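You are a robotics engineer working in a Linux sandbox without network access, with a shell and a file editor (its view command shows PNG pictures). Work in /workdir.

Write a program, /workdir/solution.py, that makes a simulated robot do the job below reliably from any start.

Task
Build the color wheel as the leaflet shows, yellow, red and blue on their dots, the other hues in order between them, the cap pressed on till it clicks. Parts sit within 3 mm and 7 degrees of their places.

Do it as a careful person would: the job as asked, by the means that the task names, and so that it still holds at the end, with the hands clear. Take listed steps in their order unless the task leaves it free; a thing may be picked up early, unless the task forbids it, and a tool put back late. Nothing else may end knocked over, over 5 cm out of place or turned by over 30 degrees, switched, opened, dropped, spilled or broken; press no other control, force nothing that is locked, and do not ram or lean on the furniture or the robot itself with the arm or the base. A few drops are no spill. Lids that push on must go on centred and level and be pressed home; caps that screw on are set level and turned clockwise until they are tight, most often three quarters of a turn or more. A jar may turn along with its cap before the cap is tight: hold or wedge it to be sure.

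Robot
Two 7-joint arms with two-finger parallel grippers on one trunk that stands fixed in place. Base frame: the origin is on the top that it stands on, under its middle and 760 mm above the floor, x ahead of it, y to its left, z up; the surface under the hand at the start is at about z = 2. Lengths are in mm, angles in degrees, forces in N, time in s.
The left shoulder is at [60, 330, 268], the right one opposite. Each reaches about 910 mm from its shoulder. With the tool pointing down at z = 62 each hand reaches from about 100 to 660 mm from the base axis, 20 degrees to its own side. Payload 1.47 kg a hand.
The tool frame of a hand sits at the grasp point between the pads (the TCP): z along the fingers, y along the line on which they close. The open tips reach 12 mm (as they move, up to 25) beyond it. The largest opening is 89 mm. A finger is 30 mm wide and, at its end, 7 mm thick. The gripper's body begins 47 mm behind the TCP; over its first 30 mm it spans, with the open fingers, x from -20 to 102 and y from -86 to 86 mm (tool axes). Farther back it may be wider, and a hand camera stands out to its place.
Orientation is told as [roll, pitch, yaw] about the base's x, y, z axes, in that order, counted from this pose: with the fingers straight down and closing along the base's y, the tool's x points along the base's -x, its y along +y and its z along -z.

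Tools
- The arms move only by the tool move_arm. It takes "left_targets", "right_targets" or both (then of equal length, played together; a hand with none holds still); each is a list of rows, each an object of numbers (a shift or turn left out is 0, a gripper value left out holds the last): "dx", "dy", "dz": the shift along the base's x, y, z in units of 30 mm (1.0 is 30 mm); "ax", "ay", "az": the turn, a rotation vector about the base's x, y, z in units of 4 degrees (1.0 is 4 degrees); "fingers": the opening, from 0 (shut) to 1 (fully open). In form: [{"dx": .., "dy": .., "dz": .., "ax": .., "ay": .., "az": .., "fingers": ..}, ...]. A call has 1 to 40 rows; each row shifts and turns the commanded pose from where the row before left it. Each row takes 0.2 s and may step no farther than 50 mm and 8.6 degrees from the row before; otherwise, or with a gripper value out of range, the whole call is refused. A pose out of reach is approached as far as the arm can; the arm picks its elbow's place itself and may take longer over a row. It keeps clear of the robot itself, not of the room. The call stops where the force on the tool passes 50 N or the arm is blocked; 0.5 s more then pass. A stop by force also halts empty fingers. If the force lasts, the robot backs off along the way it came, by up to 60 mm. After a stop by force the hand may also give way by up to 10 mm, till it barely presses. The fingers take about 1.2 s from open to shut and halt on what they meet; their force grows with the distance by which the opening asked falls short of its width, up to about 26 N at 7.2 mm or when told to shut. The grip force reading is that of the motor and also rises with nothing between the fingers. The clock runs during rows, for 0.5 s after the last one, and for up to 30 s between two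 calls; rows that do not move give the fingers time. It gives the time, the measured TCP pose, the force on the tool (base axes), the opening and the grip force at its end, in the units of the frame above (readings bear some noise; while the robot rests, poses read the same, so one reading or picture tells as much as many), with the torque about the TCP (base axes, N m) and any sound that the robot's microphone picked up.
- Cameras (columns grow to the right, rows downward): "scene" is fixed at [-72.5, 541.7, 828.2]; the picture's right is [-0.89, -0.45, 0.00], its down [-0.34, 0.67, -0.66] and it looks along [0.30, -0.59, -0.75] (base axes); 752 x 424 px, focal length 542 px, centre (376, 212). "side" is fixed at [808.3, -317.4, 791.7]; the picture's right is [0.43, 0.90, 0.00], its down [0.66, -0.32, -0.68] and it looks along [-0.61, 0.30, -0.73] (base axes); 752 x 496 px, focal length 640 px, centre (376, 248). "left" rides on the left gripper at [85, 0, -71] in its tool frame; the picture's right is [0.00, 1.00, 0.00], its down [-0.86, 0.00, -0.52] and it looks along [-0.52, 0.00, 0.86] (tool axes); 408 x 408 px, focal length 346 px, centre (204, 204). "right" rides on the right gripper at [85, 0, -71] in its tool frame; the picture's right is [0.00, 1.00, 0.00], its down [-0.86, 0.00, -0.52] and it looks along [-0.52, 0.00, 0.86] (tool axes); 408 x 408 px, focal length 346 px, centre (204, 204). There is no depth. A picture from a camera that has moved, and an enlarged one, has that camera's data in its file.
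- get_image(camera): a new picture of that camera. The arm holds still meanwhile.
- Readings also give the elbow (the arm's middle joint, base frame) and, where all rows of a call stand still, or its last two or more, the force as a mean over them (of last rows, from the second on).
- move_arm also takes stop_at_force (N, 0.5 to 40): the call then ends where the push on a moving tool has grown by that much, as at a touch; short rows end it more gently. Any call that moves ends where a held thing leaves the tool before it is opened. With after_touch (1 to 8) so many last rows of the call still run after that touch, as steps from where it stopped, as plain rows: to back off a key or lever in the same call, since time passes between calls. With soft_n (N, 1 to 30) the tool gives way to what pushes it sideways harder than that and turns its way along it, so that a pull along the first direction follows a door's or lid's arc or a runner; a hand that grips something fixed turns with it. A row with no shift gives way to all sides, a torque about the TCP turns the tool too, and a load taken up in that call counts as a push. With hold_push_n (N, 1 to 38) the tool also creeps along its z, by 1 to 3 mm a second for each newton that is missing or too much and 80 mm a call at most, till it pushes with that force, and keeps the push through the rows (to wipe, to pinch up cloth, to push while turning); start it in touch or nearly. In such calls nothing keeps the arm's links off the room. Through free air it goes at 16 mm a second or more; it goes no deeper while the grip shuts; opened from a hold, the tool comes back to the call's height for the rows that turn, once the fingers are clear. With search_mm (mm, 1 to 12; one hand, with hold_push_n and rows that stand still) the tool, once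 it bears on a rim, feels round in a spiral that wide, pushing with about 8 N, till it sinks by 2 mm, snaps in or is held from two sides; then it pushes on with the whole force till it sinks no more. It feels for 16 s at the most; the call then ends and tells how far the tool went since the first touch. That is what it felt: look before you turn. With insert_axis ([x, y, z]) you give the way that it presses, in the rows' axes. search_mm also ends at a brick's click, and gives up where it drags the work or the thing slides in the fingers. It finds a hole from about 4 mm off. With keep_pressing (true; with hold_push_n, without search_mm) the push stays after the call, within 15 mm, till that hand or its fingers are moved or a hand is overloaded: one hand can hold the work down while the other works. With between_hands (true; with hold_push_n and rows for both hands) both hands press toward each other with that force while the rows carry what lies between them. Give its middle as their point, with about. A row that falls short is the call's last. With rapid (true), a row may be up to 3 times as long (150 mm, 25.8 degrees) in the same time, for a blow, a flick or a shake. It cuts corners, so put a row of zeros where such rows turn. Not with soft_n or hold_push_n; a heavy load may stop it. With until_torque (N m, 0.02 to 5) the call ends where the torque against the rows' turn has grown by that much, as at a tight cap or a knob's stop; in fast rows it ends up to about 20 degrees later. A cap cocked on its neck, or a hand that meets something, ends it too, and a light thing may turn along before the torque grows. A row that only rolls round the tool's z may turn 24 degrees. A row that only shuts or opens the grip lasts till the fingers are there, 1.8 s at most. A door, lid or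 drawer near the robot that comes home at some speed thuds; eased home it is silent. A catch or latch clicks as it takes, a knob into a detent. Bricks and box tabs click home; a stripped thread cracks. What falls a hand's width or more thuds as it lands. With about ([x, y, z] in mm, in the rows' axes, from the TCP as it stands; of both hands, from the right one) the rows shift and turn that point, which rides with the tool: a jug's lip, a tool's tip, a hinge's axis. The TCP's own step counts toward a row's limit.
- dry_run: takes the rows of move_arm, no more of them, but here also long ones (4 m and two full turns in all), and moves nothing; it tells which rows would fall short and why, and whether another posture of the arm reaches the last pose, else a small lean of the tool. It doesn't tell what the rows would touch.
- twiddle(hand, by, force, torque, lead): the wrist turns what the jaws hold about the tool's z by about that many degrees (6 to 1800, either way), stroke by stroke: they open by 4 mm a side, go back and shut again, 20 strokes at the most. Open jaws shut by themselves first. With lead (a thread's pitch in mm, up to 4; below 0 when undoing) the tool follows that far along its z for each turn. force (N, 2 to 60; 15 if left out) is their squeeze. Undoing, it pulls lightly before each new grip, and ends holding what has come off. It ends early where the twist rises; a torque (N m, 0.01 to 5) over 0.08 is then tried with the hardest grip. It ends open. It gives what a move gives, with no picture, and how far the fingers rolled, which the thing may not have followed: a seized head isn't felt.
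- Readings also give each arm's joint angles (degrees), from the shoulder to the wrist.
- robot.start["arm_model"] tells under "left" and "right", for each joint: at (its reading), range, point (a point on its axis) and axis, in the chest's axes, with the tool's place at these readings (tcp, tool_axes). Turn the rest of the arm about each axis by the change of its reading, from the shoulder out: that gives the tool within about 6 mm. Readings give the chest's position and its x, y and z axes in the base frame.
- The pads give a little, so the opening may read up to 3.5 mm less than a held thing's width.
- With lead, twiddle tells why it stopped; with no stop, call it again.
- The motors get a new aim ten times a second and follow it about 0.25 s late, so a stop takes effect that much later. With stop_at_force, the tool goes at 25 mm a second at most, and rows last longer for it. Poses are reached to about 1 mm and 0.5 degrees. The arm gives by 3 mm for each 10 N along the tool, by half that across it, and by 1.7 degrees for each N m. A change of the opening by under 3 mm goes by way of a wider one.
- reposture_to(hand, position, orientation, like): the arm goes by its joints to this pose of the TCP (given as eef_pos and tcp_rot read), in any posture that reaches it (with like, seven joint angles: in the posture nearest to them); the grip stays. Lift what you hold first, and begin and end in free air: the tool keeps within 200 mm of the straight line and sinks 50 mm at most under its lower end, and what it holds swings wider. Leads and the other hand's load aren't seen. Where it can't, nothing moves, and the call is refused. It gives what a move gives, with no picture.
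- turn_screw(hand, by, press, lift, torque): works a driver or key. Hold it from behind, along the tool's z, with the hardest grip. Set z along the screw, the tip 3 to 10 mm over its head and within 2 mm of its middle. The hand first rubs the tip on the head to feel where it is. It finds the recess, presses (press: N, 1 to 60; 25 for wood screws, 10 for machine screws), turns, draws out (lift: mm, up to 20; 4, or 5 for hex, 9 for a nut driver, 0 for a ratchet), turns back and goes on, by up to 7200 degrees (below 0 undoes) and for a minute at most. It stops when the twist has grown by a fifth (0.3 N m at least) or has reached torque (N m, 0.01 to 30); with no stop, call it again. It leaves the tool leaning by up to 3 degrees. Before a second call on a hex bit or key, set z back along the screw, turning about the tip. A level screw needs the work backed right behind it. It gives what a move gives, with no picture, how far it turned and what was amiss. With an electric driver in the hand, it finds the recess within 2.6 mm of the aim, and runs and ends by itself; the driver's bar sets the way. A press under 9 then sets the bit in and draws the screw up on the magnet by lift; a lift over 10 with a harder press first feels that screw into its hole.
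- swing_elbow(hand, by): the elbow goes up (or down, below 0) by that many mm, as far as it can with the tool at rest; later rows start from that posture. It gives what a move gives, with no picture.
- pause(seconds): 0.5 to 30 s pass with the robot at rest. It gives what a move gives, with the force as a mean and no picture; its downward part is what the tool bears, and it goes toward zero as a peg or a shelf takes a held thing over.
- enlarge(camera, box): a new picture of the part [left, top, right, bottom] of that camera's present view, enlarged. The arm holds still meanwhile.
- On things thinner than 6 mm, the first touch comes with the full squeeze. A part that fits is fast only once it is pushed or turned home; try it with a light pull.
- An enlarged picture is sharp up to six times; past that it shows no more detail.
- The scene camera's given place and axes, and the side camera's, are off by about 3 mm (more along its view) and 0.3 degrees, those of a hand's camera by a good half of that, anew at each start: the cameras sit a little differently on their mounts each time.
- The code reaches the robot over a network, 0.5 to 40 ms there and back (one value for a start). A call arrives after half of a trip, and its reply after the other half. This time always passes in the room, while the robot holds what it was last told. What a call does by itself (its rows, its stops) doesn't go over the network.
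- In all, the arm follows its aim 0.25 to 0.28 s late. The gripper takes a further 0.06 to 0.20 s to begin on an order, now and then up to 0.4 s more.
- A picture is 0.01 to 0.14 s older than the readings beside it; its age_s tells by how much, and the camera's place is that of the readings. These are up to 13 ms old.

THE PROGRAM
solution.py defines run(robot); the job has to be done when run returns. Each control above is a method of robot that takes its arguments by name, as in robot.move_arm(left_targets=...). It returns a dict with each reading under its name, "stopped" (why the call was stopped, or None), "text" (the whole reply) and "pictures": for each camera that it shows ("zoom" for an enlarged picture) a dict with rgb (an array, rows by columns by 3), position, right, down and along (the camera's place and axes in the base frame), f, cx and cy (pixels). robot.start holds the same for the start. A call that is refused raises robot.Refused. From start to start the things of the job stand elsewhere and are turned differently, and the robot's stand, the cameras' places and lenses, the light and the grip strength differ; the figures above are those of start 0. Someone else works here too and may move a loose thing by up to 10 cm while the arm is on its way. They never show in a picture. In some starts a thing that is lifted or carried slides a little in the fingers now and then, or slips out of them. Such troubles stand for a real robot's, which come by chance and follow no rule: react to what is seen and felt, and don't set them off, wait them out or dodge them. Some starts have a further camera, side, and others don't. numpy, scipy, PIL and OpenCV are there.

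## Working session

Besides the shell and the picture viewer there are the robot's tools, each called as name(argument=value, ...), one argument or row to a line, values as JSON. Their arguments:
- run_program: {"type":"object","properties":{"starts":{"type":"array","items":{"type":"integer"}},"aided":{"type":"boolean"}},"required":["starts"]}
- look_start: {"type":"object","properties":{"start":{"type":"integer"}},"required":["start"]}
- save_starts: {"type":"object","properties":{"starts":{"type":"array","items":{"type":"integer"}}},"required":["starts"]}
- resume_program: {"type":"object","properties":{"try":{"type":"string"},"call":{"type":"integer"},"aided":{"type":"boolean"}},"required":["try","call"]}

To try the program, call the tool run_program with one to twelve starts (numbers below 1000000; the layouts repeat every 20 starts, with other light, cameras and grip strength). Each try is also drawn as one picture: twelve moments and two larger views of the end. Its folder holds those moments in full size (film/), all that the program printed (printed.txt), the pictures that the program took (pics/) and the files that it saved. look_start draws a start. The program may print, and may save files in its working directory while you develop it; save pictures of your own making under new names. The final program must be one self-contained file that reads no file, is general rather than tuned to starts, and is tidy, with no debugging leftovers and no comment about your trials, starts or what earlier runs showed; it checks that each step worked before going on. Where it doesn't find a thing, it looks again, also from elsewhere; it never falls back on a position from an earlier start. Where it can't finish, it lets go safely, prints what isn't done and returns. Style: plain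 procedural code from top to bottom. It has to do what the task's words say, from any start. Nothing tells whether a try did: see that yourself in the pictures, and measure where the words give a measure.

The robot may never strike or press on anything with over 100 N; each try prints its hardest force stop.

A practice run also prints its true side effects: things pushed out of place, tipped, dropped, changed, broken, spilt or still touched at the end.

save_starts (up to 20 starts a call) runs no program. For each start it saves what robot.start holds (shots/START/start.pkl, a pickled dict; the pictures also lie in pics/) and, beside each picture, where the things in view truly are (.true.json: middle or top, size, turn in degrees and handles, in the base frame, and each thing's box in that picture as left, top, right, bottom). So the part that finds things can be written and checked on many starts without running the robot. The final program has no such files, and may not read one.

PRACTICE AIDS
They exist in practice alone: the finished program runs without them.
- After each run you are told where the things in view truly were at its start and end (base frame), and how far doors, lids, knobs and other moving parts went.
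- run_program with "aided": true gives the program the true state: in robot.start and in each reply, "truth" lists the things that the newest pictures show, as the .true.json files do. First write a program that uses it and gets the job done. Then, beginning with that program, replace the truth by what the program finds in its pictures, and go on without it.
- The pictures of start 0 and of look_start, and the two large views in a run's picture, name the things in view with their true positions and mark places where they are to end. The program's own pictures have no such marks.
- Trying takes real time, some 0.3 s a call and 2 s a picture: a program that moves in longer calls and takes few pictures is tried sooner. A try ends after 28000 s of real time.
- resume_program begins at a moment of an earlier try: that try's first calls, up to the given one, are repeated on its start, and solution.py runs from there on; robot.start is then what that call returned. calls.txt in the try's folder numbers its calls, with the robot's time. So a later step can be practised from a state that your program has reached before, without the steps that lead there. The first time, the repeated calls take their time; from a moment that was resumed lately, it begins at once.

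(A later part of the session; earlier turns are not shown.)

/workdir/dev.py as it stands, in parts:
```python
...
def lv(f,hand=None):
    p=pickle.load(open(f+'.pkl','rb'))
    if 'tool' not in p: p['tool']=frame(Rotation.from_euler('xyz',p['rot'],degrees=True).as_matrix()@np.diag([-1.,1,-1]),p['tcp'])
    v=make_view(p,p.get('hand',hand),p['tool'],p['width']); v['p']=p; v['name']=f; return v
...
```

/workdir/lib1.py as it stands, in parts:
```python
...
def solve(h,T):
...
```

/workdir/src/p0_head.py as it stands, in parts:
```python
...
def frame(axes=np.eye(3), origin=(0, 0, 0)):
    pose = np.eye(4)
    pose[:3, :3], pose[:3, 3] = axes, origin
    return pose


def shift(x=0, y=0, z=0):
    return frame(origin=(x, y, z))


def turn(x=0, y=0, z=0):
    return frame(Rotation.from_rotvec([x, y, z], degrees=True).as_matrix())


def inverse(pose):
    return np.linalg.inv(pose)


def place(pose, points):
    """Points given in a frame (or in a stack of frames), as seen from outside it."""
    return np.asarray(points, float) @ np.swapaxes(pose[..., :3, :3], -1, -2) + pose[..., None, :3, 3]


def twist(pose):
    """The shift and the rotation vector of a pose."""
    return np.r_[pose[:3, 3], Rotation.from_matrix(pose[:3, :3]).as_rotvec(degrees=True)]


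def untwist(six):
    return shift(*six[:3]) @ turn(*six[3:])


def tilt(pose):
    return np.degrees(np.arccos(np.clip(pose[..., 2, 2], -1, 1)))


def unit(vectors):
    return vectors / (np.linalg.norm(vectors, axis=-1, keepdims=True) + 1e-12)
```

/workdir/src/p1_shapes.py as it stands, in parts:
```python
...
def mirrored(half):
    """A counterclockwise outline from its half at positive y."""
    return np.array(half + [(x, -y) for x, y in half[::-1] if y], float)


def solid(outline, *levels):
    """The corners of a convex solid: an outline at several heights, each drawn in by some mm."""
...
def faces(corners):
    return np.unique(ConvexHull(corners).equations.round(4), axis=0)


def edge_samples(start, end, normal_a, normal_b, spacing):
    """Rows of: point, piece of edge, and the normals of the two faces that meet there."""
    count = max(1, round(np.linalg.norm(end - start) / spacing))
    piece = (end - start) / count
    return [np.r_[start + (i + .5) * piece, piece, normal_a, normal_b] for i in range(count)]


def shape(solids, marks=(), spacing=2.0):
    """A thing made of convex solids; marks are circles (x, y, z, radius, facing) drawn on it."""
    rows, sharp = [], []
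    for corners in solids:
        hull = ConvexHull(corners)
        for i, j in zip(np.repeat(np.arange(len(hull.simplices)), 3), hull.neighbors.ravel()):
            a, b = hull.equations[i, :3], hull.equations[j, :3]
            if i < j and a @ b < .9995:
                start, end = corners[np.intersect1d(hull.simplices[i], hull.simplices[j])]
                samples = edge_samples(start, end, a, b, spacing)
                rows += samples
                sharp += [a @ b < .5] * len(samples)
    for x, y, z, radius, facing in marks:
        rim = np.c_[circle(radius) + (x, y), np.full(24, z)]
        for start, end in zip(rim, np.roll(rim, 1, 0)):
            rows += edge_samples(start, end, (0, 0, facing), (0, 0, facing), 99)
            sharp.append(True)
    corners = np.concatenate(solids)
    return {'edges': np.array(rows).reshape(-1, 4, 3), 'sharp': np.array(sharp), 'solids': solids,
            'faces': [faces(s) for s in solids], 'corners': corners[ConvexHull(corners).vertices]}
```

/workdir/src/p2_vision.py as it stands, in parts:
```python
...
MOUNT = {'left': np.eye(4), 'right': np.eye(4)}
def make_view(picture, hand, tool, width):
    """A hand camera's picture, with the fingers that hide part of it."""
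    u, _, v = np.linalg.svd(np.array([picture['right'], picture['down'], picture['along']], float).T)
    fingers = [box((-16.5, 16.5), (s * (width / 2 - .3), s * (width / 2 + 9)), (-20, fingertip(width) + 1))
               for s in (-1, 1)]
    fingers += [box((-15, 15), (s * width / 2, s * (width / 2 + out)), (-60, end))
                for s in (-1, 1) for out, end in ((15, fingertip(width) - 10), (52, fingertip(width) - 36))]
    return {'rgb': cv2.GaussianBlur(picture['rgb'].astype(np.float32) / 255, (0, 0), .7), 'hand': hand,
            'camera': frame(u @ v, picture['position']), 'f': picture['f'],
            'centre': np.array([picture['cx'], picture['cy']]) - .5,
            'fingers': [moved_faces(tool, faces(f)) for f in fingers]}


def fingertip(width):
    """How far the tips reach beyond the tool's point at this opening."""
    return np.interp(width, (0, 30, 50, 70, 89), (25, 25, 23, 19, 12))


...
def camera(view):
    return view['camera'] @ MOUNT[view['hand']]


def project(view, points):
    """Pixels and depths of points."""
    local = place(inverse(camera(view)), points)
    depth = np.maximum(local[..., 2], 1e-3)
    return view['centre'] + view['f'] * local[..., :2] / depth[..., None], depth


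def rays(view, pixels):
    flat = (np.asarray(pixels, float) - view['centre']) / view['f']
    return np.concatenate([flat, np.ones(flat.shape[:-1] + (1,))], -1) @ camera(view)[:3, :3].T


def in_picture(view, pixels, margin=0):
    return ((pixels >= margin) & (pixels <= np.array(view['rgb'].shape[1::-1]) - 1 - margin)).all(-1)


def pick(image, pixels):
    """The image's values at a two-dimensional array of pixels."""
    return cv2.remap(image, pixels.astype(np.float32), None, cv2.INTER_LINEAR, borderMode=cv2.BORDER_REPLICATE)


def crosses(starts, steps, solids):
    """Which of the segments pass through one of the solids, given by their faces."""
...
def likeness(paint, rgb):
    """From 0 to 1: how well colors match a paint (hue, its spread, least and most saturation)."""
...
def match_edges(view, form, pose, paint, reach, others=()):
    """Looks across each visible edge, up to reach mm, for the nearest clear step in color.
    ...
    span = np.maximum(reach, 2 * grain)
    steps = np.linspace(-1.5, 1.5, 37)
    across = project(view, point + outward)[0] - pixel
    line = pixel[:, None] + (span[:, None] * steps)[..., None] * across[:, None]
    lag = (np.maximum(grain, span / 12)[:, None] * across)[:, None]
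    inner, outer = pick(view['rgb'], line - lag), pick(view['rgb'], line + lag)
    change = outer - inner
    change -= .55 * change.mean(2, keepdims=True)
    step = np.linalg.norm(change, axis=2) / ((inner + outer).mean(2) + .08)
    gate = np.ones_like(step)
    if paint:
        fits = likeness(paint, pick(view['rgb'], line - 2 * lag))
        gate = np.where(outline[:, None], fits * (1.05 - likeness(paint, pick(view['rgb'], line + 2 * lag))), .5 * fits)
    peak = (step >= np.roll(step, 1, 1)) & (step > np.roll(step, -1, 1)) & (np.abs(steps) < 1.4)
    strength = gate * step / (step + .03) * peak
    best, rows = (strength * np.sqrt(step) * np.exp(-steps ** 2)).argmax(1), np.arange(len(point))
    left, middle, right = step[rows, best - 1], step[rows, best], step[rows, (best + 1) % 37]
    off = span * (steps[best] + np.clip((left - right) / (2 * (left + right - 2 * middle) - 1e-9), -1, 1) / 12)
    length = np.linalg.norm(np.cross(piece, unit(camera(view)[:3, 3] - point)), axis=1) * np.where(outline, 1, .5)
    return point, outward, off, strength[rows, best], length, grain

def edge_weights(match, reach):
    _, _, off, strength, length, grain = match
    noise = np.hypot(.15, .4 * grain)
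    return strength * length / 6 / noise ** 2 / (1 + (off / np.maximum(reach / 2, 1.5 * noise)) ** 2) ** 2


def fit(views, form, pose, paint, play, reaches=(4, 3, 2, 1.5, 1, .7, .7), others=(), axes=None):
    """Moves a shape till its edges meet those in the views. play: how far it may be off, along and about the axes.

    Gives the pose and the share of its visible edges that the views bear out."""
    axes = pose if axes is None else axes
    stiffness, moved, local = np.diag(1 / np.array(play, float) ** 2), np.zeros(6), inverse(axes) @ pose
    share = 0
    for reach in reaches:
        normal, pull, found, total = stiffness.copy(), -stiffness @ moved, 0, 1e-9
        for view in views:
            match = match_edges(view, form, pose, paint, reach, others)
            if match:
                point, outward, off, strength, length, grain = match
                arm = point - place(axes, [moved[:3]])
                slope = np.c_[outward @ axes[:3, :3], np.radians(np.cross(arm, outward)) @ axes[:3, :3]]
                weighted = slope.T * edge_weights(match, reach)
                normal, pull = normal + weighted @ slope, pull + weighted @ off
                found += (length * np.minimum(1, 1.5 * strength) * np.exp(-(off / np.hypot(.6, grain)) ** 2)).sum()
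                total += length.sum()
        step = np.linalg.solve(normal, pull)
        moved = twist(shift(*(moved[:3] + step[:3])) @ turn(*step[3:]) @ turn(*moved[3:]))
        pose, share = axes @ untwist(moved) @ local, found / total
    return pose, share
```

View /workdir/v/a.png

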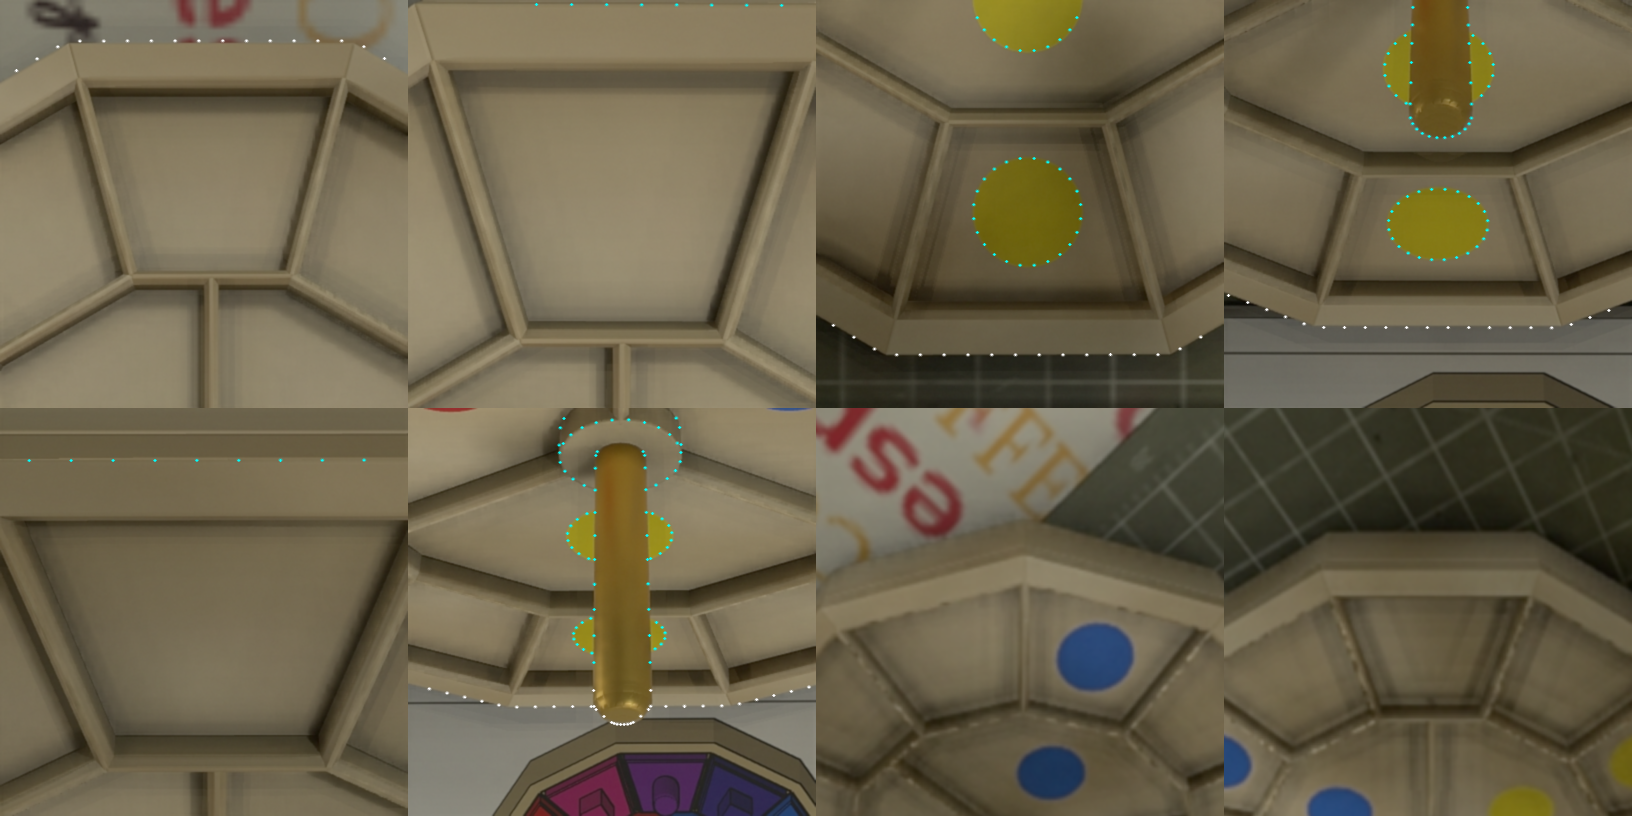

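```bash
cd /workdir; python - <<'E'
s=open('src/p1_shapes.py').read()
s=s[:s.index('def shape(')]+'''def shape(solids, marks=(), spacing=2.0):
    """A thing made of convex solids; marks are further edges on it: (outline, height, +1 facing up or -1 down)."""
    rows, sharp = [], []
    for corners in solids:
        hull = ConvexHull(corners)
        for i, j in zip(np.repeat(np.arange(len(hull.simplices)), 3), hull.neighbors.ravel()):
            a, b = hull.equations[i, :3], hull.equations[j, :3]
            if i < j and a @ b < .9995:
                start, end = corners[np.intersect1d(hull.simplices[i], hull.simplices[j])]
                samples = edge_samples(start, end, a, b, spacing)
                rows += samples
                sharp += [a @ b < .5] * len(samples)
    for outline, z, facing in marks:
        rim = np.c_[outline, np.full(len(outline), z)]
        for start, end in zip(rim, np.roll(rim, 1, 0)):
            samples = edge_samples(start, end, (0, 0, facing), (0, 0, facing), spacing)
            rows += samples
            sharp += [True] * len(samples)
    corners = np.concatenate(solids)
    return {'edges': np.array(rows).reshape(-1, 4, 3), 'sharp': np.array(sharp), 'solids': solids,
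            'faces': [faces(s) for s in solids], 'corners': corners[ConvexHull(corners).vertices]}


def plate(half):
    return solid(mirrored(half), (0, 1), (1, 0), (8.2, 0), (8.9, .7))


# A part's frame: z up from its bottom, through its knob or hole; x outward once it is in the wheel.
FLOOR, RIM, PIN_TOP, INNER, OUTER = 18.0, 23.1, 66.0, 30.1, 67.2
RIM_OUTLINE = circle(89.8 / np.cos(np.radians(15)), 12, 15)
ROUND_KNOB = solid(circle(6.1), (8, 0), (24.3, 0), (25, .7))
SQUARE_KNOB = solid(mirrored([(5.75, 5.75), (-5.75, 5.75)]), (8, 0), (21.6, 0), (22.3, .7))
TILE = plate([(14.95, 20.1), (-14.95, 12.1)])
BLADE = mirrored([(61, .1), (8, 6.15)])
SHAPES = {
    'center': shape([plate([(18.5, 13.0), (5.4, 35.7), (-4.4, 41.2), (-18.95, 16.05)]), ROUND_KNOB]),
    'round tile': shape([TILE, ROUND_KNOB]),
    'square tile': shape([TILE, SQUARE_KNOB]),
    'collar': shape([solid(circle(8.45), (.4, 0), (23.6, 0))], [(circle(4.4), 23.7, 1), (circle(4.4), .3, -1)]),
    'pointer': shape([solid(circle(10.8), (.2, 0), (10.8, 0))] + [solid(s * BLADE, (4.3, 0), (6.7, 0)) for s in (1, -1)]),
    'cap': shape([solid(circle(8), (0, 0), (12.1, 0), (15.1, 1.4))], [(circle(6.6), 15.1, 1), (circle(4.2), -.01, -1)]),
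}
BASE = shape([solid(circle(3.85), (RIM, 0), (PIN_TOP - 2, 0), (PIN_TOP, 2))],
             [(RIM_OUTLINE, RIM, 1), (circle(9.5), RIM - .2, 1)]
             + [(circle(9.4, 16) + r * way, FLOOR + .2, 1) for way in circle(1, 3) for r in (INNER, OUTER)], 3.5)

# Clockwise round the wheel from the yellow dot: hue, its spread, least and most saturation.
PAINTS = {'yellow': (54, 9, .5, 2), 'amber': (39, 7.5, .58, 2), 'orange': (22, 6, .58, 2),
          'vermilion': (11.5, 5, .55, 2), 'red': (359, 7, .48, 2), 'magenta': (329, 15, .4, 2),
          'violet': (277, 16, .3, 2), 'indigo': (246, 13, .3, 2), 'blue': (221, 12, .42, 2),
          'teal': (183, 18, .36, 2), 'green': (129, 22, .36, 2), 'lime': (85, 16, .48, 2)}


def new_part(name, kind, paint, home):
    return {'name': name, 'kind': kind, 'shape': SHAPES[kind], 'paint': paint, 'home': home, 'pose': None,
            'views': [], 'done': False}


def kit():
    """The parts in the leaflet's order, each with its place in the base's frame."""
    def pocket(hue, radius):
        return turn(z=-30 * list(PAINTS).index(hue)) @ shift(radius, 0, FLOOR)

    primaries, secondaries = ['blue', 'red', 'yellow'], ['green', 'violet', 'orange']
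    tertiaries = ['lime', 'teal', 'indigo', 'magenta', 'vermilion', 'amber']
    return ([new_part(hue + ' center piece', 'center', PAINTS[hue], pocket(hue, INNER)) for hue in primaries]
            + [new_part(hue + ' tile', 'round tile', PAINTS[hue], pocket(hue, OUTER)) for hue in primaries + secondaries]
            + [new_part(hue + ' tile', 'square tile', PAINTS[hue], pocket(hue, OUTER)) for hue in tertiaries]
            + [new_part('collar', 'collar', (21, 11, .27, .72), shift(z=RIM)),
               new_part('pointer', 'pointer', None, shift(z=RIM + 24)),
               new_part('cap', 'cap', None, shift(z=RIM + 35))])


'''
open('src/p1_shapes.py','w').write(s)
s=open('src/p2_vision.py').read()
s=s.replace('''    return {'rgb': cv2''','''    view = {'rgb': cv2''').replace('''for f in fingers]}
''','''for f in fingers]}
    size = view['rgb'].shape[1::-1]
    grid = np.stack(np.meshgrid(*[(np.arange(68) + .5) * n / 68 - .5 for n in size]), -1).reshape(-1, 2)
    hidden = crosses(np.tile(camera(view)[:3, 3], (len(grid), 1)), 300 * rays(view, grid), view['fingers'])
    view['clear'] = cv2.resize(1 - hidden.reshape(68, 68).astype(np.float32), size)
    return view
''')
s=s.replace('''    if paint:
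        fits''','''    if paint:
        paint = (paint[0], 1.7 * paint[1], paint[2] - .05, paint[3])
        fits''')
s+='''def calibrate(views, pose):
    """Fits the base and the small errors of both cameras' mounts together."""
    stiffness = np.diag(1 / np.r_[[20, 20, 3, 2, 2, 20], np.tile([1.7, 1.7, 1.7, .15, .15, .15], 2)] ** 2)
    moved = np.r_[np.zeros(6), twist(MOUNT['left']), twist(MOUNT['right'])]
    for reach in (5, 4, 3, 3, 2, 2, 1.5, 1, 1, .7, .7):
        normal, pull = stiffness.copy(), -stiffness @ moved
        for view in views:
            match = match_edges(view, BASE, pose, None, reach)
            if match:
                slope, first = np.zeros((len(match[0]), 18)), 6 if view['hand'] == 'left' else 12
                slope[:, :6], slope[:, first:first + 6] = slopes(match, pose), -slopes(match, camera(view))
                weighted = slope.T * edge_weights(match, reach)
                normal, pull = normal + weighted @ slope, pull + weighted @ match[2]
        step = np.linalg.solve(normal, pull)
        moved += step
        pose, MOUNT['left'], MOUNT['right'] = pose @ untwist(step[:6]), untwist(moved[6:12]), untwist(moved[12:])
    return pose


'''
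s=s.replace('''def fit(views''','''def slopes(match, axes):
    """How far each edge moves outward per mm along and per degree about the axes."""
    point, outward = match[:2]
    return np.c_[outward @ axes[:3, :3], np.radians(np.cross(point - axes[:3, 3], outward)) @ axes[:3, :3]]


def fit(views''').replace('''                point, outward, off, strength, length, grain = match
                arm = point - place(axes, [moved[:3]])
                slope = np.c_[outward @ axes[:3, :3], np.radians(np.cross(arm, outward)) @ axes[:3, :3]]
''','''                _, _, off, strength, length, grain = match
                slope = slopes(match, axes @ shift(*moved[:3]))
''')
open('src/p2_vision.py','w').write(s)
E
cat > src/p3_find.py <<'E'
# ---------------------------------------------------------------- finding things

NEAR, FAR, SIDE = 70, 470, 700


def on_level(view, pixels, z):
    eye, ray = camera(view)[:3, 3], rays(view, pixels)
    return eye + ray * ((z - eye[2]) / np.minimum(ray[..., 2:], -1e-3))


def sees(view, point, radius):
    """Whether a level disc lies in the picture and clear of the fingers."""
    pixels = project(view, point + np.c_[circle(radius, 8), np.zeros(8)])[0]
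    return in_picture(view, pixels, 2).all() and pick(view['clear'], pixels[None]).min() > .5


def find_base(views, others=()):
    """The base, from its dots or the pieces on them; None if it is not in the views."""
    cell = 2.5
    grid = np.stack(np.meshgrid(np.arange(NEAR, FAR, cell), np.arange(-SIDE, SIDE, cell), 23, indexing='ij'), -1)[:, :, 0]
    maps, count = 0, 1e-3
    for view in views:
        pixels = project(view, grid)[0]
        seen = in_picture(view, pixels) * pick(view['clear'], pixels)
        colors = pick(view['rgb'], pixels)
        maps = maps + seen * np.array([likeness(PAINTS[hue], colors) for hue in ('yellow', 'blue', 'red')])
        count = count + seen
    maps = [cv2.GaussianBlur(m, (0, 0), 2) + .03 for m in maps / count]
    guesses = []
    for yaw in range(0, 360, 4):
        score = np.prod([np.roll(m, -np.round(r * way / cell).astype(int), (0, 1))
                         for m, way in zip(maps, circle(1, 3, yaw)) for r in (INNER, OUTER)], 0)
        guesses.append((score.max(), yaw, *grid.reshape(-1, 3)[score.argmax(), :2]))
    _, yaw, x, y = max(guesses)
    views = [view for view in views if sees(view, (x, y, 23), 25)]
    pose, share = fit(views, BASE, shift(x, y, 1.5) @ turn(z=yaw), None, (20, 20, 2, 1, 1, 10),
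                      (8, 6, 5, 4, 3, 2, 2, 1.5), others)
    return pose if share > .25 else None


def presence(view, part):
    """From 0 to 1 for each pixel: how much it looks like the part."""
    if part['paint']:
        return likeness(part['paint'], view['rgb'])
    if 'ground' not in view:
        small = cv2.resize((255 * view['rgb']).astype(np.uint8), None, fx=.25, fy=.25, interpolation=cv2.INTER_AREA)
        across = 60 * view['f'] / max(camera(view)[2, 3], 100)
        ground = cv2.medianBlur(small, min(int(across / 8) * 2 + 1, 99))
        view['ground'] = cv2.resize(ground, view['rgb'].shape[1::-1]).mean(2) / 255 + .01
    ratio, grey = view['rgb'].mean(2) / view['ground'], likeness((0, 999, -1, .27), view['rgb'])
    return grey * np.clip(((ratio - 1.15) if part['kind'] == 'cap' else (.78 - ratio)) / .1 + .5, 0, 1)


def blobs(view, part):
    """Patches of about the part's size and color: where each lies, its outline, and whether it is cut off."""
    least, most, thin = {'center': (700, 4200, 12), 'collar': (120, 800, 8), 'cap': (60, 550, 6),
                         'pointer': (300, 1800, 3)}.get(part['kind'], (350, 2000, 10))
    mask = ((presence(view, part) > .5) & (view['clear'] > .5)).astype(np.uint8)
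    grain = np.linalg.norm(on_level(view, view['centre'], 18) - camera(view)[:3, 3]) / view['f']
    brush = cv2.getStructuringElement(cv2.MORPH_ELLIPSE, (int(thin / grain / 2) * 2 + 1,) * 2)
    mask = cv2.morphologyEx(mask, cv2.MORPH_CLOSE, np.ones((3, 3), np.uint8))
    filled = mask.copy()
    for contour in cv2.findContours(mask, cv2.RETR_CCOMP, cv2.CHAIN_APPROX_SIMPLE)[0]:
        if part['kind'] == 'collar' and cv2.contourArea(contour) * grain ** 2 < 250:
            cv2.fillPoly(filled, [contour], 1)
    mask = filled & cv2.dilate(cv2.morphologyEx(filled, cv2.MORPH_OPEN, brush), brush)
    border = cv2.erode((view['clear'] > .5).astype(np.uint8), np.ones((5, 5), np.uint8), borderValue=0) == 0
    found = []
    for contour in cv2.findContours(mask, cv2.RETR_EXTERNAL, cv2.CHAIN_APPROX_NONE)[0]:
        outline, moments = contour[:, 0], cv2.moments(contour)
        if moments['m00'] > 8:
            point = on_level(view, np.array([moments['m10'], moments['m01']]) / moments['m00'], 18)
            area = moments['m00'] * (project(view, [point])[1][0] / view['f']) ** 2
            if least < area < most and NEAR < point[0] < FAR and abs(point[1]) < SIDE:
                found.append({'view': view, 'point': point, 'outline': outline,
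                              'cut': border[outline[:, 1], outline[:, 0]].any()})
    return found


def attitudes():
    """Ways in which a part may lie, in classes from flat to upside down."""
    classes = [[(0, 0)], [(t, a) for t in (13, 26, 40) for a in range(0, 360, 30)],
               [(t, a) for t in (65, 90) for a in range(0, 360, 30)],
               [(t, a) for t in (115, 140) for a in range(0, 360, 30)] + [(180, 0)]]
    return [(Rotation.from_euler('z', [[yaw] for yaw in range(0, 360, 8) for _ in tilts], degrees=True)
             * Rotation.from_euler('zxz', [(-a, t, a) for t, a in tilts] * 45, degrees=True)).as_matrix()
            for tilts in classes]


ATTITUDES = attitudes()


def guesses_from(group, form):
    """For each class of attitude, the poses whose outlines best touch those of the blobs."""
    normals, offsets = [], []
    for blob in group:
        view, ways = blob['view'], circle(1, 20)
        ends = blob['outline'][(blob['outline'] @ ways.T).argmax(0)] + .5 * ways
        normal = unit(np.cross(rays(view, ends + ways[:, ::-1] * (-1, 1)), rays(view, ends)))
        normals.append(normal)
        offsets.append(normal @ camera(view)[:3, 3])
    normals, offsets = np.concatenate(normals + [[(0, 0, -1)]]), np.concatenate(offsets + [[-6]])
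    weights = np.r_[np.ones(len(offsets) - 1), .3]
    guesses = []
    for rank, turns in enumerate(ATTITUDES):
        reach = np.concatenate([((normals @ some) @ form['corners'].T).max(2) for some in np.array_split(turns, 15)])
        origin = np.linalg.lstsq(normals * weights[:, None], ((offsets - reach) * weights).T, rcond=None)[0].T
        miss = (offsets - reach - origin @ normals.T)[:, :-1]
        cost = np.log1p(((miss - np.clip(np.median(miss, 1, keepdims=True), -1, 1)) / 1.5) ** 2).mean(1)
        for _ in range(2 if rank < 2 else 1):
            best = cost.argmin()
            guesses.append((cost[best] + .04 * rank, frame(turns[best], origin[best])))
            cost = np.where((turns * turns[best]).sum((1, 2)) > 2.5, 9, cost)
    return sorted(guesses, key=lambda guess: guess[0])


def middle(part, pose=None):
    return place(part['pose'] if pose is None else pose, [(0, 0, part['shape']['corners'][:, 2].max() / 2)])[0]


def lowest(part, pose):
    return place(pose, part['shape']['corners'])[:, 2].min()


def settle(views, part, pose, reaches=(3, 2, 1.5, 1, .7, .7), others=()):
    """Fits a part at rest; one that is nearly level is taken to lie flat."""
    axes = frame(origin=middle(part, pose))
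    pose, share = fit(views, part['shape'], pose, part['paint'], (15, 15, 5, 10, 10, 20), reaches, others, axes)
    if tilt(pose) < 8:
        level = frame(Rotation.align_vectors([(0, 0, 1)], [pose[:3, 2]])[0].as_matrix() @ pose[:3, :3], pose[:3, 3])
        level, as_good = fit(views, part['shape'], level, part['paint'], (15, 15, 5, .2, .2, 20), reaches[-3:], others)
        if as_good > share - .03:
            return level, as_good
    return pose, share


def sightings(views, part, near=None, within=np.inf, others=()):
    """Where the part may be in the views: (how well it fits, pose, views that show it), the best first."""
    left = [blob for view in views for blob in blobs(view, part)
            if near is None or np.linalg.norm(blob['point'][:2] - near[:2]) < within]
    found = []
    while left:
        seed = min(left, key=lambda blob: blob['cut'])
        close = [np.linalg.norm(blob['point'] - seed['point']) < 20 for blob in left]
        group, left = list(itertools.compress(left, close)), [b for b, c in zip(left, close) if not c]
        group = [blob for blob in group if not blob['cut']] or group
        showing = [view for view in views if sees(view, seed['point'], 8)]
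        if len(showing) < 2 or 3 * len(group) < len(showing):
            continue
        guesses = guesses_from(group, part['shape'])
        tried = []
        for cost, guess in guesses:
            if cost < guesses[0][0] + (.25 if part['paint'] else 1):
                pose, share = settle(showing, part, guess, (4, 3, 2, 1.5, 1), others)
                if -5 < lowest(part, pose) < 45:
                    tried.append((share - .06 * (tilt(pose) > 8) - .04 * (tilt(pose) > 55), pose, showing))
        found += sorted(tried, key=lambda one: -one[0])[:1]
    return sorted(found, key=lambda one: -one[0])


E
cat > t7.py <<'E'
from dev import *
def rundir(s): return glob.glob('runs/00[789]_start%d'%s)[0]+'/'
SV='sr00 sr01 sr10 sr11 sl00 sl01 sl10 sl11'.split()
if __name__=='__main__':
  out={}
  for s in range(20):
    d=rundir(s); MOUNT['left']=np.eye(4); MOUNT['right']=np.eye(4); t0=time.time()
    V=[lv(d+n) for n in SV if os.path.exists(d+n+'.pkl')]; C=[lv(d+n) for n in ('br0','br1','bl0','bl1') if os.path.exists(d+n+'.pkl')]
    tr={t['name']:t for v in V for t in v['p']['truth']}; t1=time.time()
    B=find_base(V); t2=time.time(); B2=calibrate(V+C,B); t=tr['color wheel base']
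    print(s,len(V),len(C),'raw',(B[:2,3]-t['centre'][:2]).round(1),'cal',(B2[:2,3]-t['centre'][:2]).round(1),round(B2[2,3],1),t['centre'][2],'yaw',round((twist(B2)[5]-t['yaw']-90+180)%360-180,1),'tilt',round(tilt(B2),1),'sh',round(fit(V+C,BASE,B2,None,[.1]*6,(1,))[1],2),twist(MOUNT['left']).round(1),twist(MOUNT['right']).round(1),np.round([t1-t0,t2-t1,time.time()-t2],1))
    out[s]=(dict(MOUNT),B2)
  pickle.dump(out,open('v/cal.pkl','wb'))
E
python t7.py
```

```text
0 8 4 raw [ 2.1 -0.9] cal [1.1 0.5] -1.6 34.0 yaw 0.4 tilt 1.4 sh 0.82 [-1.3 -1.3 -0.7 -0.1 -0.2  0.1] [-3.  -5.   3.2 -0.1  0.4  0.1] [0.3 0.8 0.9]
1 8 4 raw [0.5 1.3] cal [0.7 0.1] 1.0 34.0 yaw -0.7 tilt 1.1 sh 0.85 [ 2.6 -2.4  0.5 -0.2 -0.   0.6] [ 0.6  1.8  1.4  0.1 -0.3  0.4] [0.2 0.8 0.9]
2 8 4 raw [0.3 0.3] cal [ 1.4 -0. ] 0.4 34.0 yaw -0.2 tilt 1.6 sh 0.86 [ 2.1 -1.1  2.  -0.3 -0.3  0.1] [-0.7  0.1  1.7 -0.1 -0.  -0.1] [0.2 0.7 1. ]
3 8 4 raw [-0.  -0.8] cal [-0.7 -0.7] 6.3 35.0 yaw -0.0 tilt 0.1 sh 0.91 [ 0.9  1.8 -6.2  0.1  0.   0.2] [-1.2  2.8 -2.7 -0.  -0.1 -0. ] [0.2 0.7 0.9]
4 8 4 raw [0.4 2.6] cal [0.6 0.7] -0.2 35.0 yaw 0.4 tilt 0.1 sh 0.89 [-0.  -1.1 -1.3  0.1 -0.1 -0.1] [-0.1 -0.8  2.6 -0.3 -0.2  0.1] [0.2 0.6 1. ]
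5 8 4 raw [-0.1  0.5] cal [0.7 0.4] -0.2 34.0 yaw 0.5 tilt 1.4 sh 0.91 [ 0.4  1.1 -0.   0.  -0.1  0. ] [ 0.5 -1.6  0.4 -0.2 -0.   0.1] [0.2 0.7 1. ]
6 8 4 raw [0.9 0.5] cal [0.8 0. ] -1.2 34.0 yaw 0.2 tilt 1.3 sh 0.87 [ 1.3 -1.5  1.5 -0.2 -0.2  0.1] [-0.6 -1.1  1.7 -0.  -0.1  0.2] [0.2 0.7 1. ]
7 8 4 raw [0.7 1.6] cal [-0.4 -0.4] 4.9 35.0 yaw 0.3 tilt 0.3 sh 0.89 [ 1.4  1.2 -1.9  0.2  0.1  0.2] [-1.6  4.2 -1.5  0.3 -0.1 -0.1] [0.2 0.8 0.9]
8 8 4 raw [0.4 0.7] cal [1.1 0.7] 1.0 35.0 yaw 0.1 tilt 0.2 sh 0.91 [ 1.3 -1.7  1.9 -0.3 -0.3 -0.2] [-0.3 -1.7  1.8 -0.1 -0.   0.3] [0.3 0.8 1. ]
9 8 4 raw [ 0.1 -0.2] cal [ 0.8 -0.3] 3.9 34.0 yaw -0.0 tilt 1.2 sh 0.85 [ 2.9  3.6 -0.2  0.2  0.1 -0.2] [ 1.3  1.4  0.4 -0.  -0.1 -0.3] [0.3 0.7 0.9]
10 8 4 raw [-0.2  2.4] cal [-0.1  0.4] 4.3 35.0 yaw -0.2 tilt 0.3 sh 0.85 [-0.2  2.1 -0.9 -0.1 -0.   0.2] [ 0.6  1.3 -5.6 -0.2 -0.2  0.1] [0.3 0.7 0.9]
11 8 4 raw [-1.3  0.7] cal [0.7 0.4] -0.4 35.0 yaw 0.1 tilt 0.2 sh 0.89 [-2.5 -0.3  3.1 -0.1 -0.   0.2] [ 3.  -0.7  3.9 -0.2 -0.2 -0.1] [0.3 0.5 0.8]
12 8 4 raw [-0.6  0.5] cal [-0.4  0.1] 3.4 35.0 yaw -0.2 tilt 0.3 sh 0.9 [ 0.3 -1.7 -3.5 -0.3  0.1 -0.2] [-0.5  0.1 -0.4 -0.  -0.1  0. ] [0.2 0.7 0.7]
13 8 4 raw [-0.3 -2.2] cal [ 0.6 -2.2] -2.7 34.0 yaw 0.1 tilt 1.6 sh 0.45 [ 0.2  1.1 -0.9  0.1 -0.   0. ] [ 1.8 -2.2  1.6 -0.3 -0.  -0.1] [0.2 0.5 0.6]
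14 8 4 raw [-0.6  0.3] cal [ 0.2 -0.2] 0.5 34.0 yaw -0.3 tilt 1.0 sh 0.8 [-1.1 -3.4 -1.9 -0.4  0.4  0.1] [-2.4 -0.1 -1.9 -0.4  0.3 -0.1] [0.2 0.4 0.7]
15 8 4 raw [2.2 0.6] cal [2. 1.] -0.1 35.0 yaw -0.1 tilt 0.3 sh 0.84 [-0.1 -2.6  1.9 -0.1  0.2  0.1] [ 3.7 -1.1  0.8 -0.2 -0.3 -0. ] [0.3 0.8 0.7]
16 8 4 raw [ 0.3 -1.1] cal [1.2 0. ] -0.3 35.0 yaw -0.7 tilt 0.3 sh 0.87 [-1.1 -1.7  3.   0.1 -0.1  0.2] [ 1.1 -1.3 -0.1 -0.1  0.   0.1] [0.3 0.8 1.1]
17 8 4 raw [-0.6 -1.2] cal [0.4 0.5] 0.0 35.0 yaw -0.1 tilt 0.1 sh 0.89 [-1.1 -0.6  3.1 -0.1  0.1  0.1] [ 3.4 -2.7  2.4 -0.2 -0.2 -0.1] [0.3 0.8 1.1]
18 8 4 raw [1.1 1.3] cal [1.6 0.2] -0.6 34.0 yaw 0.1 tilt 1.3 sh 0.88 [-3.1 -1.4 -0.8 -0.2  0.2 -0.4] [-2.3 -2.   2.1  0.   0.3 -0.3] [0.3 0.8 1.1]
19 8 4 raw [ 2.8 -0.2] cal [ 1.5 -0.5] 0.7 34.0 yaw 0.1 tilt 1.0 sh 0.85 [-0.6  2.4 -0.1  0.2  0.1 -0.3] [-1.6 -1.5 -2.  -0.1  0.  -0.2] [0.3 0.8 1.2]
```

```bash
cd /workdir; python - <<'E'
s=open('src/p2_vision.py').read()
s=s.replace("step = np.linalg.norm(change, axis=2) / ((inner + outer).mean(2) + .08)","step = np.linalg.norm(change, axis=2) / ((inner + outer).mean((1, 2))[:, None] + .08)")
open('src/p2_vision.py','w').write(s)
E
cat > t8.py <<'E'
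from t7 import *
for s in range(20):
    d=rundir(s); 
    V=[lv(d+n) for n in SV if os.path.exists(d+n+'.pkl')]; C=[lv(d+n) for n in ('br0','br1','bl0','bl1') if os.path.exists(d+n+'.pkl')]
    t={t['name']:t for v in V for t in v['p']['truth']}['color wheel base']; B=shift(*t['centre'][:2],1.5)@turn(z=t['yaw']+90)
    print(s,t['centre'][2],end=' ')
    for U in (C,V+C):
        MOUNT['left']=np.eye(4); MOUNT['right']=np.eye(4); B2=calibrate(U,B)
        print((B2[:3,3]-[*t['centre'][:2],0]).round(1),round(fit(U,BASE,B2,None,[.1]*6,(1,))[1],2),twist(MOUNT['left'])[:3].round(1),twist(MOUNT['right'])[:3].round(1),end=' | ')
    print()
E
python t8.py
```

```text
0 34.0 [ 1.   0.8 -1.5] 0.86 [-3.  -1.4 -1.3] [-1.5 -3.6  2.5] | [ 0.8  0.6 -0.9] 0.86 [-2.3 -2.1 -2. ] [-2.5 -4.3  2.1] | 
1 34.0 [-0.3 -0.2  2.7] 0.83 [ 2.9 -2.4 -1.6] [-1.5  2.2 -1. ] | [0.4 0.1 1.9] 0.87 [ 3.1 -2.6 -0.7] [0.5 2.3 0. ] | 
2 34.0 [ 1.2 -0.3  1.1] 0.9 [0.7 0.5 1.9] [-0.4  0.8  0.5] | [1.3 0.1 0.3] 0.88 [ 2.2 -1.1  1.8] [-0.7 -0.1  1.5] | 
3 35.0 [-0.8 -0.8  6.7] 0.96 [ 1.2  1.2 -7. ] [-1.7  2.6 -3.3] | [-0.7 -0.7  6.4] 0.94 [ 1.   1.8 -6.8] [-1.1  3.  -3.1] | 
4 35.0 [ 0.7  0.6 -1.4] 0.92 [-0.  -1.  -0.7] [-0.2 -0.4  3.3] | [ 0.4  0.9 -0.1] 0.9 [-0.2 -1.2 -1.9] [-0.2 -1.   2.3] | 
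5 34.0 [ 0.5  0.4 -0.2] 0.94 [ 0.7  1.5 -0.3] [ 0.9 -0.7 -0. ] | [ 0.5  0.5 -0.1] 0.93 [ 0.5  1.  -0.5] [ 0.6 -1.7 -0.1] | 
6 34.0 [ 0.7 -0.  -1.3] 0.92 [ 0.6 -0.3  1.2] [-0.3 -1.1  1.3] | [ 0.6  0.1 -1. ] 0.91 [ 1.1 -1.3  0.9] [-0.5 -1.4  1. ] | 
7 35.0 [-2.3 -0.3  9.7] 0.93 [ 3.6  1.7 -7.1] [-3.6  3.7 -6.4] | [-0.6 -0.5  5.2] 0.89 [ 1.5  1.1 -2.6] [-1.8  4.4 -2.1] | 
8 35.0 [1.2 0.6 0.6] 0.94 [ 0.8 -0.5  1.7] [ 0.1 -1.4  1.7] | [1.  0.7 1. ] 0.93 [ 1.4 -1.6  1.6] [-0.3 -1.7  1.4] | 
9 34.0 [ 0.6 -0.2  3.9] 0.87 [ 4.   2.9 -0.5] [ 1.2  1.4 -0. ] | [ 0.7 -0.3  4. ] 0.88 [ 2.9  3.7 -0.4] [ 1.4  1.4 -0. ] | 
10 35.0 [-0.1  0.1  4.2] 0.9 [-0.9  1.5 -0.9] [-0.9  1.8 -6. ] | [-0.1  0.3  4.7] 0.88 [-0.6  2.4 -1.5] [ 0.6  1.4 -6.3] | 
11 35.0 [ 0.9  0.  -1.9] 0.94 [-3.2 -0.8  4.1] [1.8 0.1 4.7] | [ 0.7  0.3 -0.3] 0.9 [-2.7 -0.3  2.6] [ 3.1 -0.5  3.5] | 
12 35.0 [-0.2  0.1  3.1] 0.93 [ 0.1 -0.8 -3.8] [-0.8  0.4 -0.4] | [-0.4  0.1  3.6] 0.92 [ 0.2 -1.7 -4. ] [-0.6  0.1 -0.8] | 
13 34.0 [ 0.4 -0.7  0.8] 0.95 [-2.2  0.8  4.9] [ 1.6 -2.4 -2.2] | [ 0.1 -0.2  1.7] 0.92 [-1.6  0.1  4.1] [ 2.  -2.2 -2.6] | 
14 34.0 [0.2 0.  0.2] 0.83 [-0.2 -2.2 -2.2] [-1.4  1.8 -1.9] | [ 0.2 -0.2  0.8] 0.81 [-0.6 -4.1 -2.6] [-2.1  0.1 -2.5] | 
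15 35.0 [ 2.1  0.8 -1. ] 0.88 [-0. -3.  2.] [2.2 0.5 0.9] | [1.9 1.2 0.8] 0.86 [-0.  -2.1  0.6] [ 4.1 -0.6 -0.3] | 
16 35.0 [ 1.1 -0.1 -0.7] 0.95 [-1.5 -1.9  2.8] [ 1.  -0.8 -0.3] | [ 0.9  0.1 -0.1] 0.92 [-1.3 -1.7  2.1] [ 1.1 -1.4 -0.8] | 
17 35.0 [ 0.4  0.7 -0.2] 0.93 [-0.6 -0.   2.8] [ 3.5 -2.6  2.1] | [0.4 0.6 0. ] 0.9 [-1.2 -0.6  2.8] [ 3.4 -2.8  2.1] | 
18 34.0 [ 1.6  0.6 -2.1] 0.93 [-1.9 -0.6 -0.1] [-0.9 -2.5  3.1] | [ 1.5  0.1 -0.2] 0.89 [-3.2 -1.  -1.5] [-2.1 -1.7  1.4] | 
19 34.0 [ 1.5 -0.4  0.1] 0.83 [0.4 1.5 0.1] [-1.  -1.6 -2.1] | [ 1.4 -0.6  0.9] 0.86 [-0.8  2.5 -0.6] [-1.8 -1.3 -2.6] | 
```

```bash
cd /workdir; head -22 runs/010_start3/calls.txt | cut -c1-110; python - <<'E'
from dev import *
d='runs/010_start3/'
for a,b in (('BR','PIN'),('s','COL'),('COL','POI')):
  for i in range(6):
    p=lv(d+a+str(i)); q=lv(d+b+str(i)); print(a,i,twist(inverse(p['camera'])@q['camera']),p['p']['age_s'],q['p']['age_s'],p['p']['r']['t'], twist(inverse(p['p']['tool'])@p['camera'])[:3])
E
```

```text
1 0.8 s move_arm
2 3.8 s move_arm
3 5.2 s move_arm
4 12.6 s move_arm
5 18.0 s move_arm
6 18.1 s get_image
7 18.1 s enlarge
8 19.9 s move_arm
9 22.9 s move_arm
10 24.9 s move_arm
11 24.9 s get_image
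12 25.0 s enlarge
13 28.8 s move_arm
14 28.9 s get_image
15 28.9 s enlarge
16 31.1 s move_arm
17 31.2 s get_image
18 31.2 s enlarge
19 35.1 s move_arm
20 35.1 s get_image
21 35.2 s enlarge
22 37.2 s move_arm
BR 0 [-0.    0.07 -0.07  0.    0.01 -0.01] 0.032 0.025 18.0 [ 84.89   0.75 -70.87]
BR 1 [-0.    0.    0.    0.01  0.   -0.  ] 0.019 0.022 24.9 [ 85.54   0.25 -71.44]
BR 2 [-0.09  0.11 -0.04  0.01  0.02 -0.02] 0.018 0.044 28.8 [ 84.89  -0.65 -71.1 ]
BR 3 [-0.1  -0.03 -0.14  0.    0.01 -0.02] 0.038 0.031 31.1 [ 84.5   -0.68 -71.11]
BR 4 [-0.17 -0.1  -0.11  0.01  0.01  0.  ] 0.047 0.04 35.1 [ 84.18  -0.01 -70.77]
BR 5 [ 0.36  1.48  0.4   0.11  0.06 -0.11] 0.044 0.047 37.2 [ 84.61  -0.08 -71.12]
s 0 [ 0.    0.18 -0.08  0.04  0.02  0.  ] 0.016 0.042 65.0 [ 85.27  -0.24 -71.03]
s 1 [ 0.   -0.    0.   -0.01  0.01 -0.  ] 0.043 0.026 67.9 [ 85.02  -0.68 -71.09]
s 2 [-0.1   0.    0.   -0.    0.   -0.01] 0.025 0.041 71.3 [ 84.79  -0.49 -70.61]
s 3 [-0.1  -0.27  0.13  0.02  0.06  0.  ] 0.03 0.033 76.1 [ 84.28   0.46 -70.37]
s 4 [ 0.22  0.01  0.01 -0.04  0.    0.02] 0.043 0.047 78.4 [ 84.19   0.17 -70.68]
s 5 [-0.03  0.1  -0.1  -0.02  0.03  0.01] 0.025 0.041 82.0 [ 84.78   0.15 -71.18]
COL 0 [ 0.12  0.33 -0.23  0.08  0.02 -0.  ] 0.042 0.021 65.0 [ 85.15  -0.24 -71.2 ]
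COL 1 [-0.19 -0.39  0.16 -0.04  0.04 -0.03] 0.026 0.048 67.9 [ 85.02  -0.68 -71.09]
COL 2 [ 0.   -0.05  0.09 -0.01  0.03 -0.02] 0.041 0.02 71.3 [ 84.79  -0.59 -70.61]
COL 3 [-0.   -0.09  0.04  0.    0.01 -0.01] 0.033 0.046 76.1 [ 84.45   0.35 -70.12]
COL 4 [ 0.07 -0.05 -0.37 -0.02 -0.1  -0.  ] 0.047 0.026 78.4 [ 84.18   0.4  -70.68]
COL 5 [-0.1  -0.03 -0.1  -0.04  0.02 -0.01] 0.041 0.024 82.0 [ 84.75   0.12 -71.31]
```

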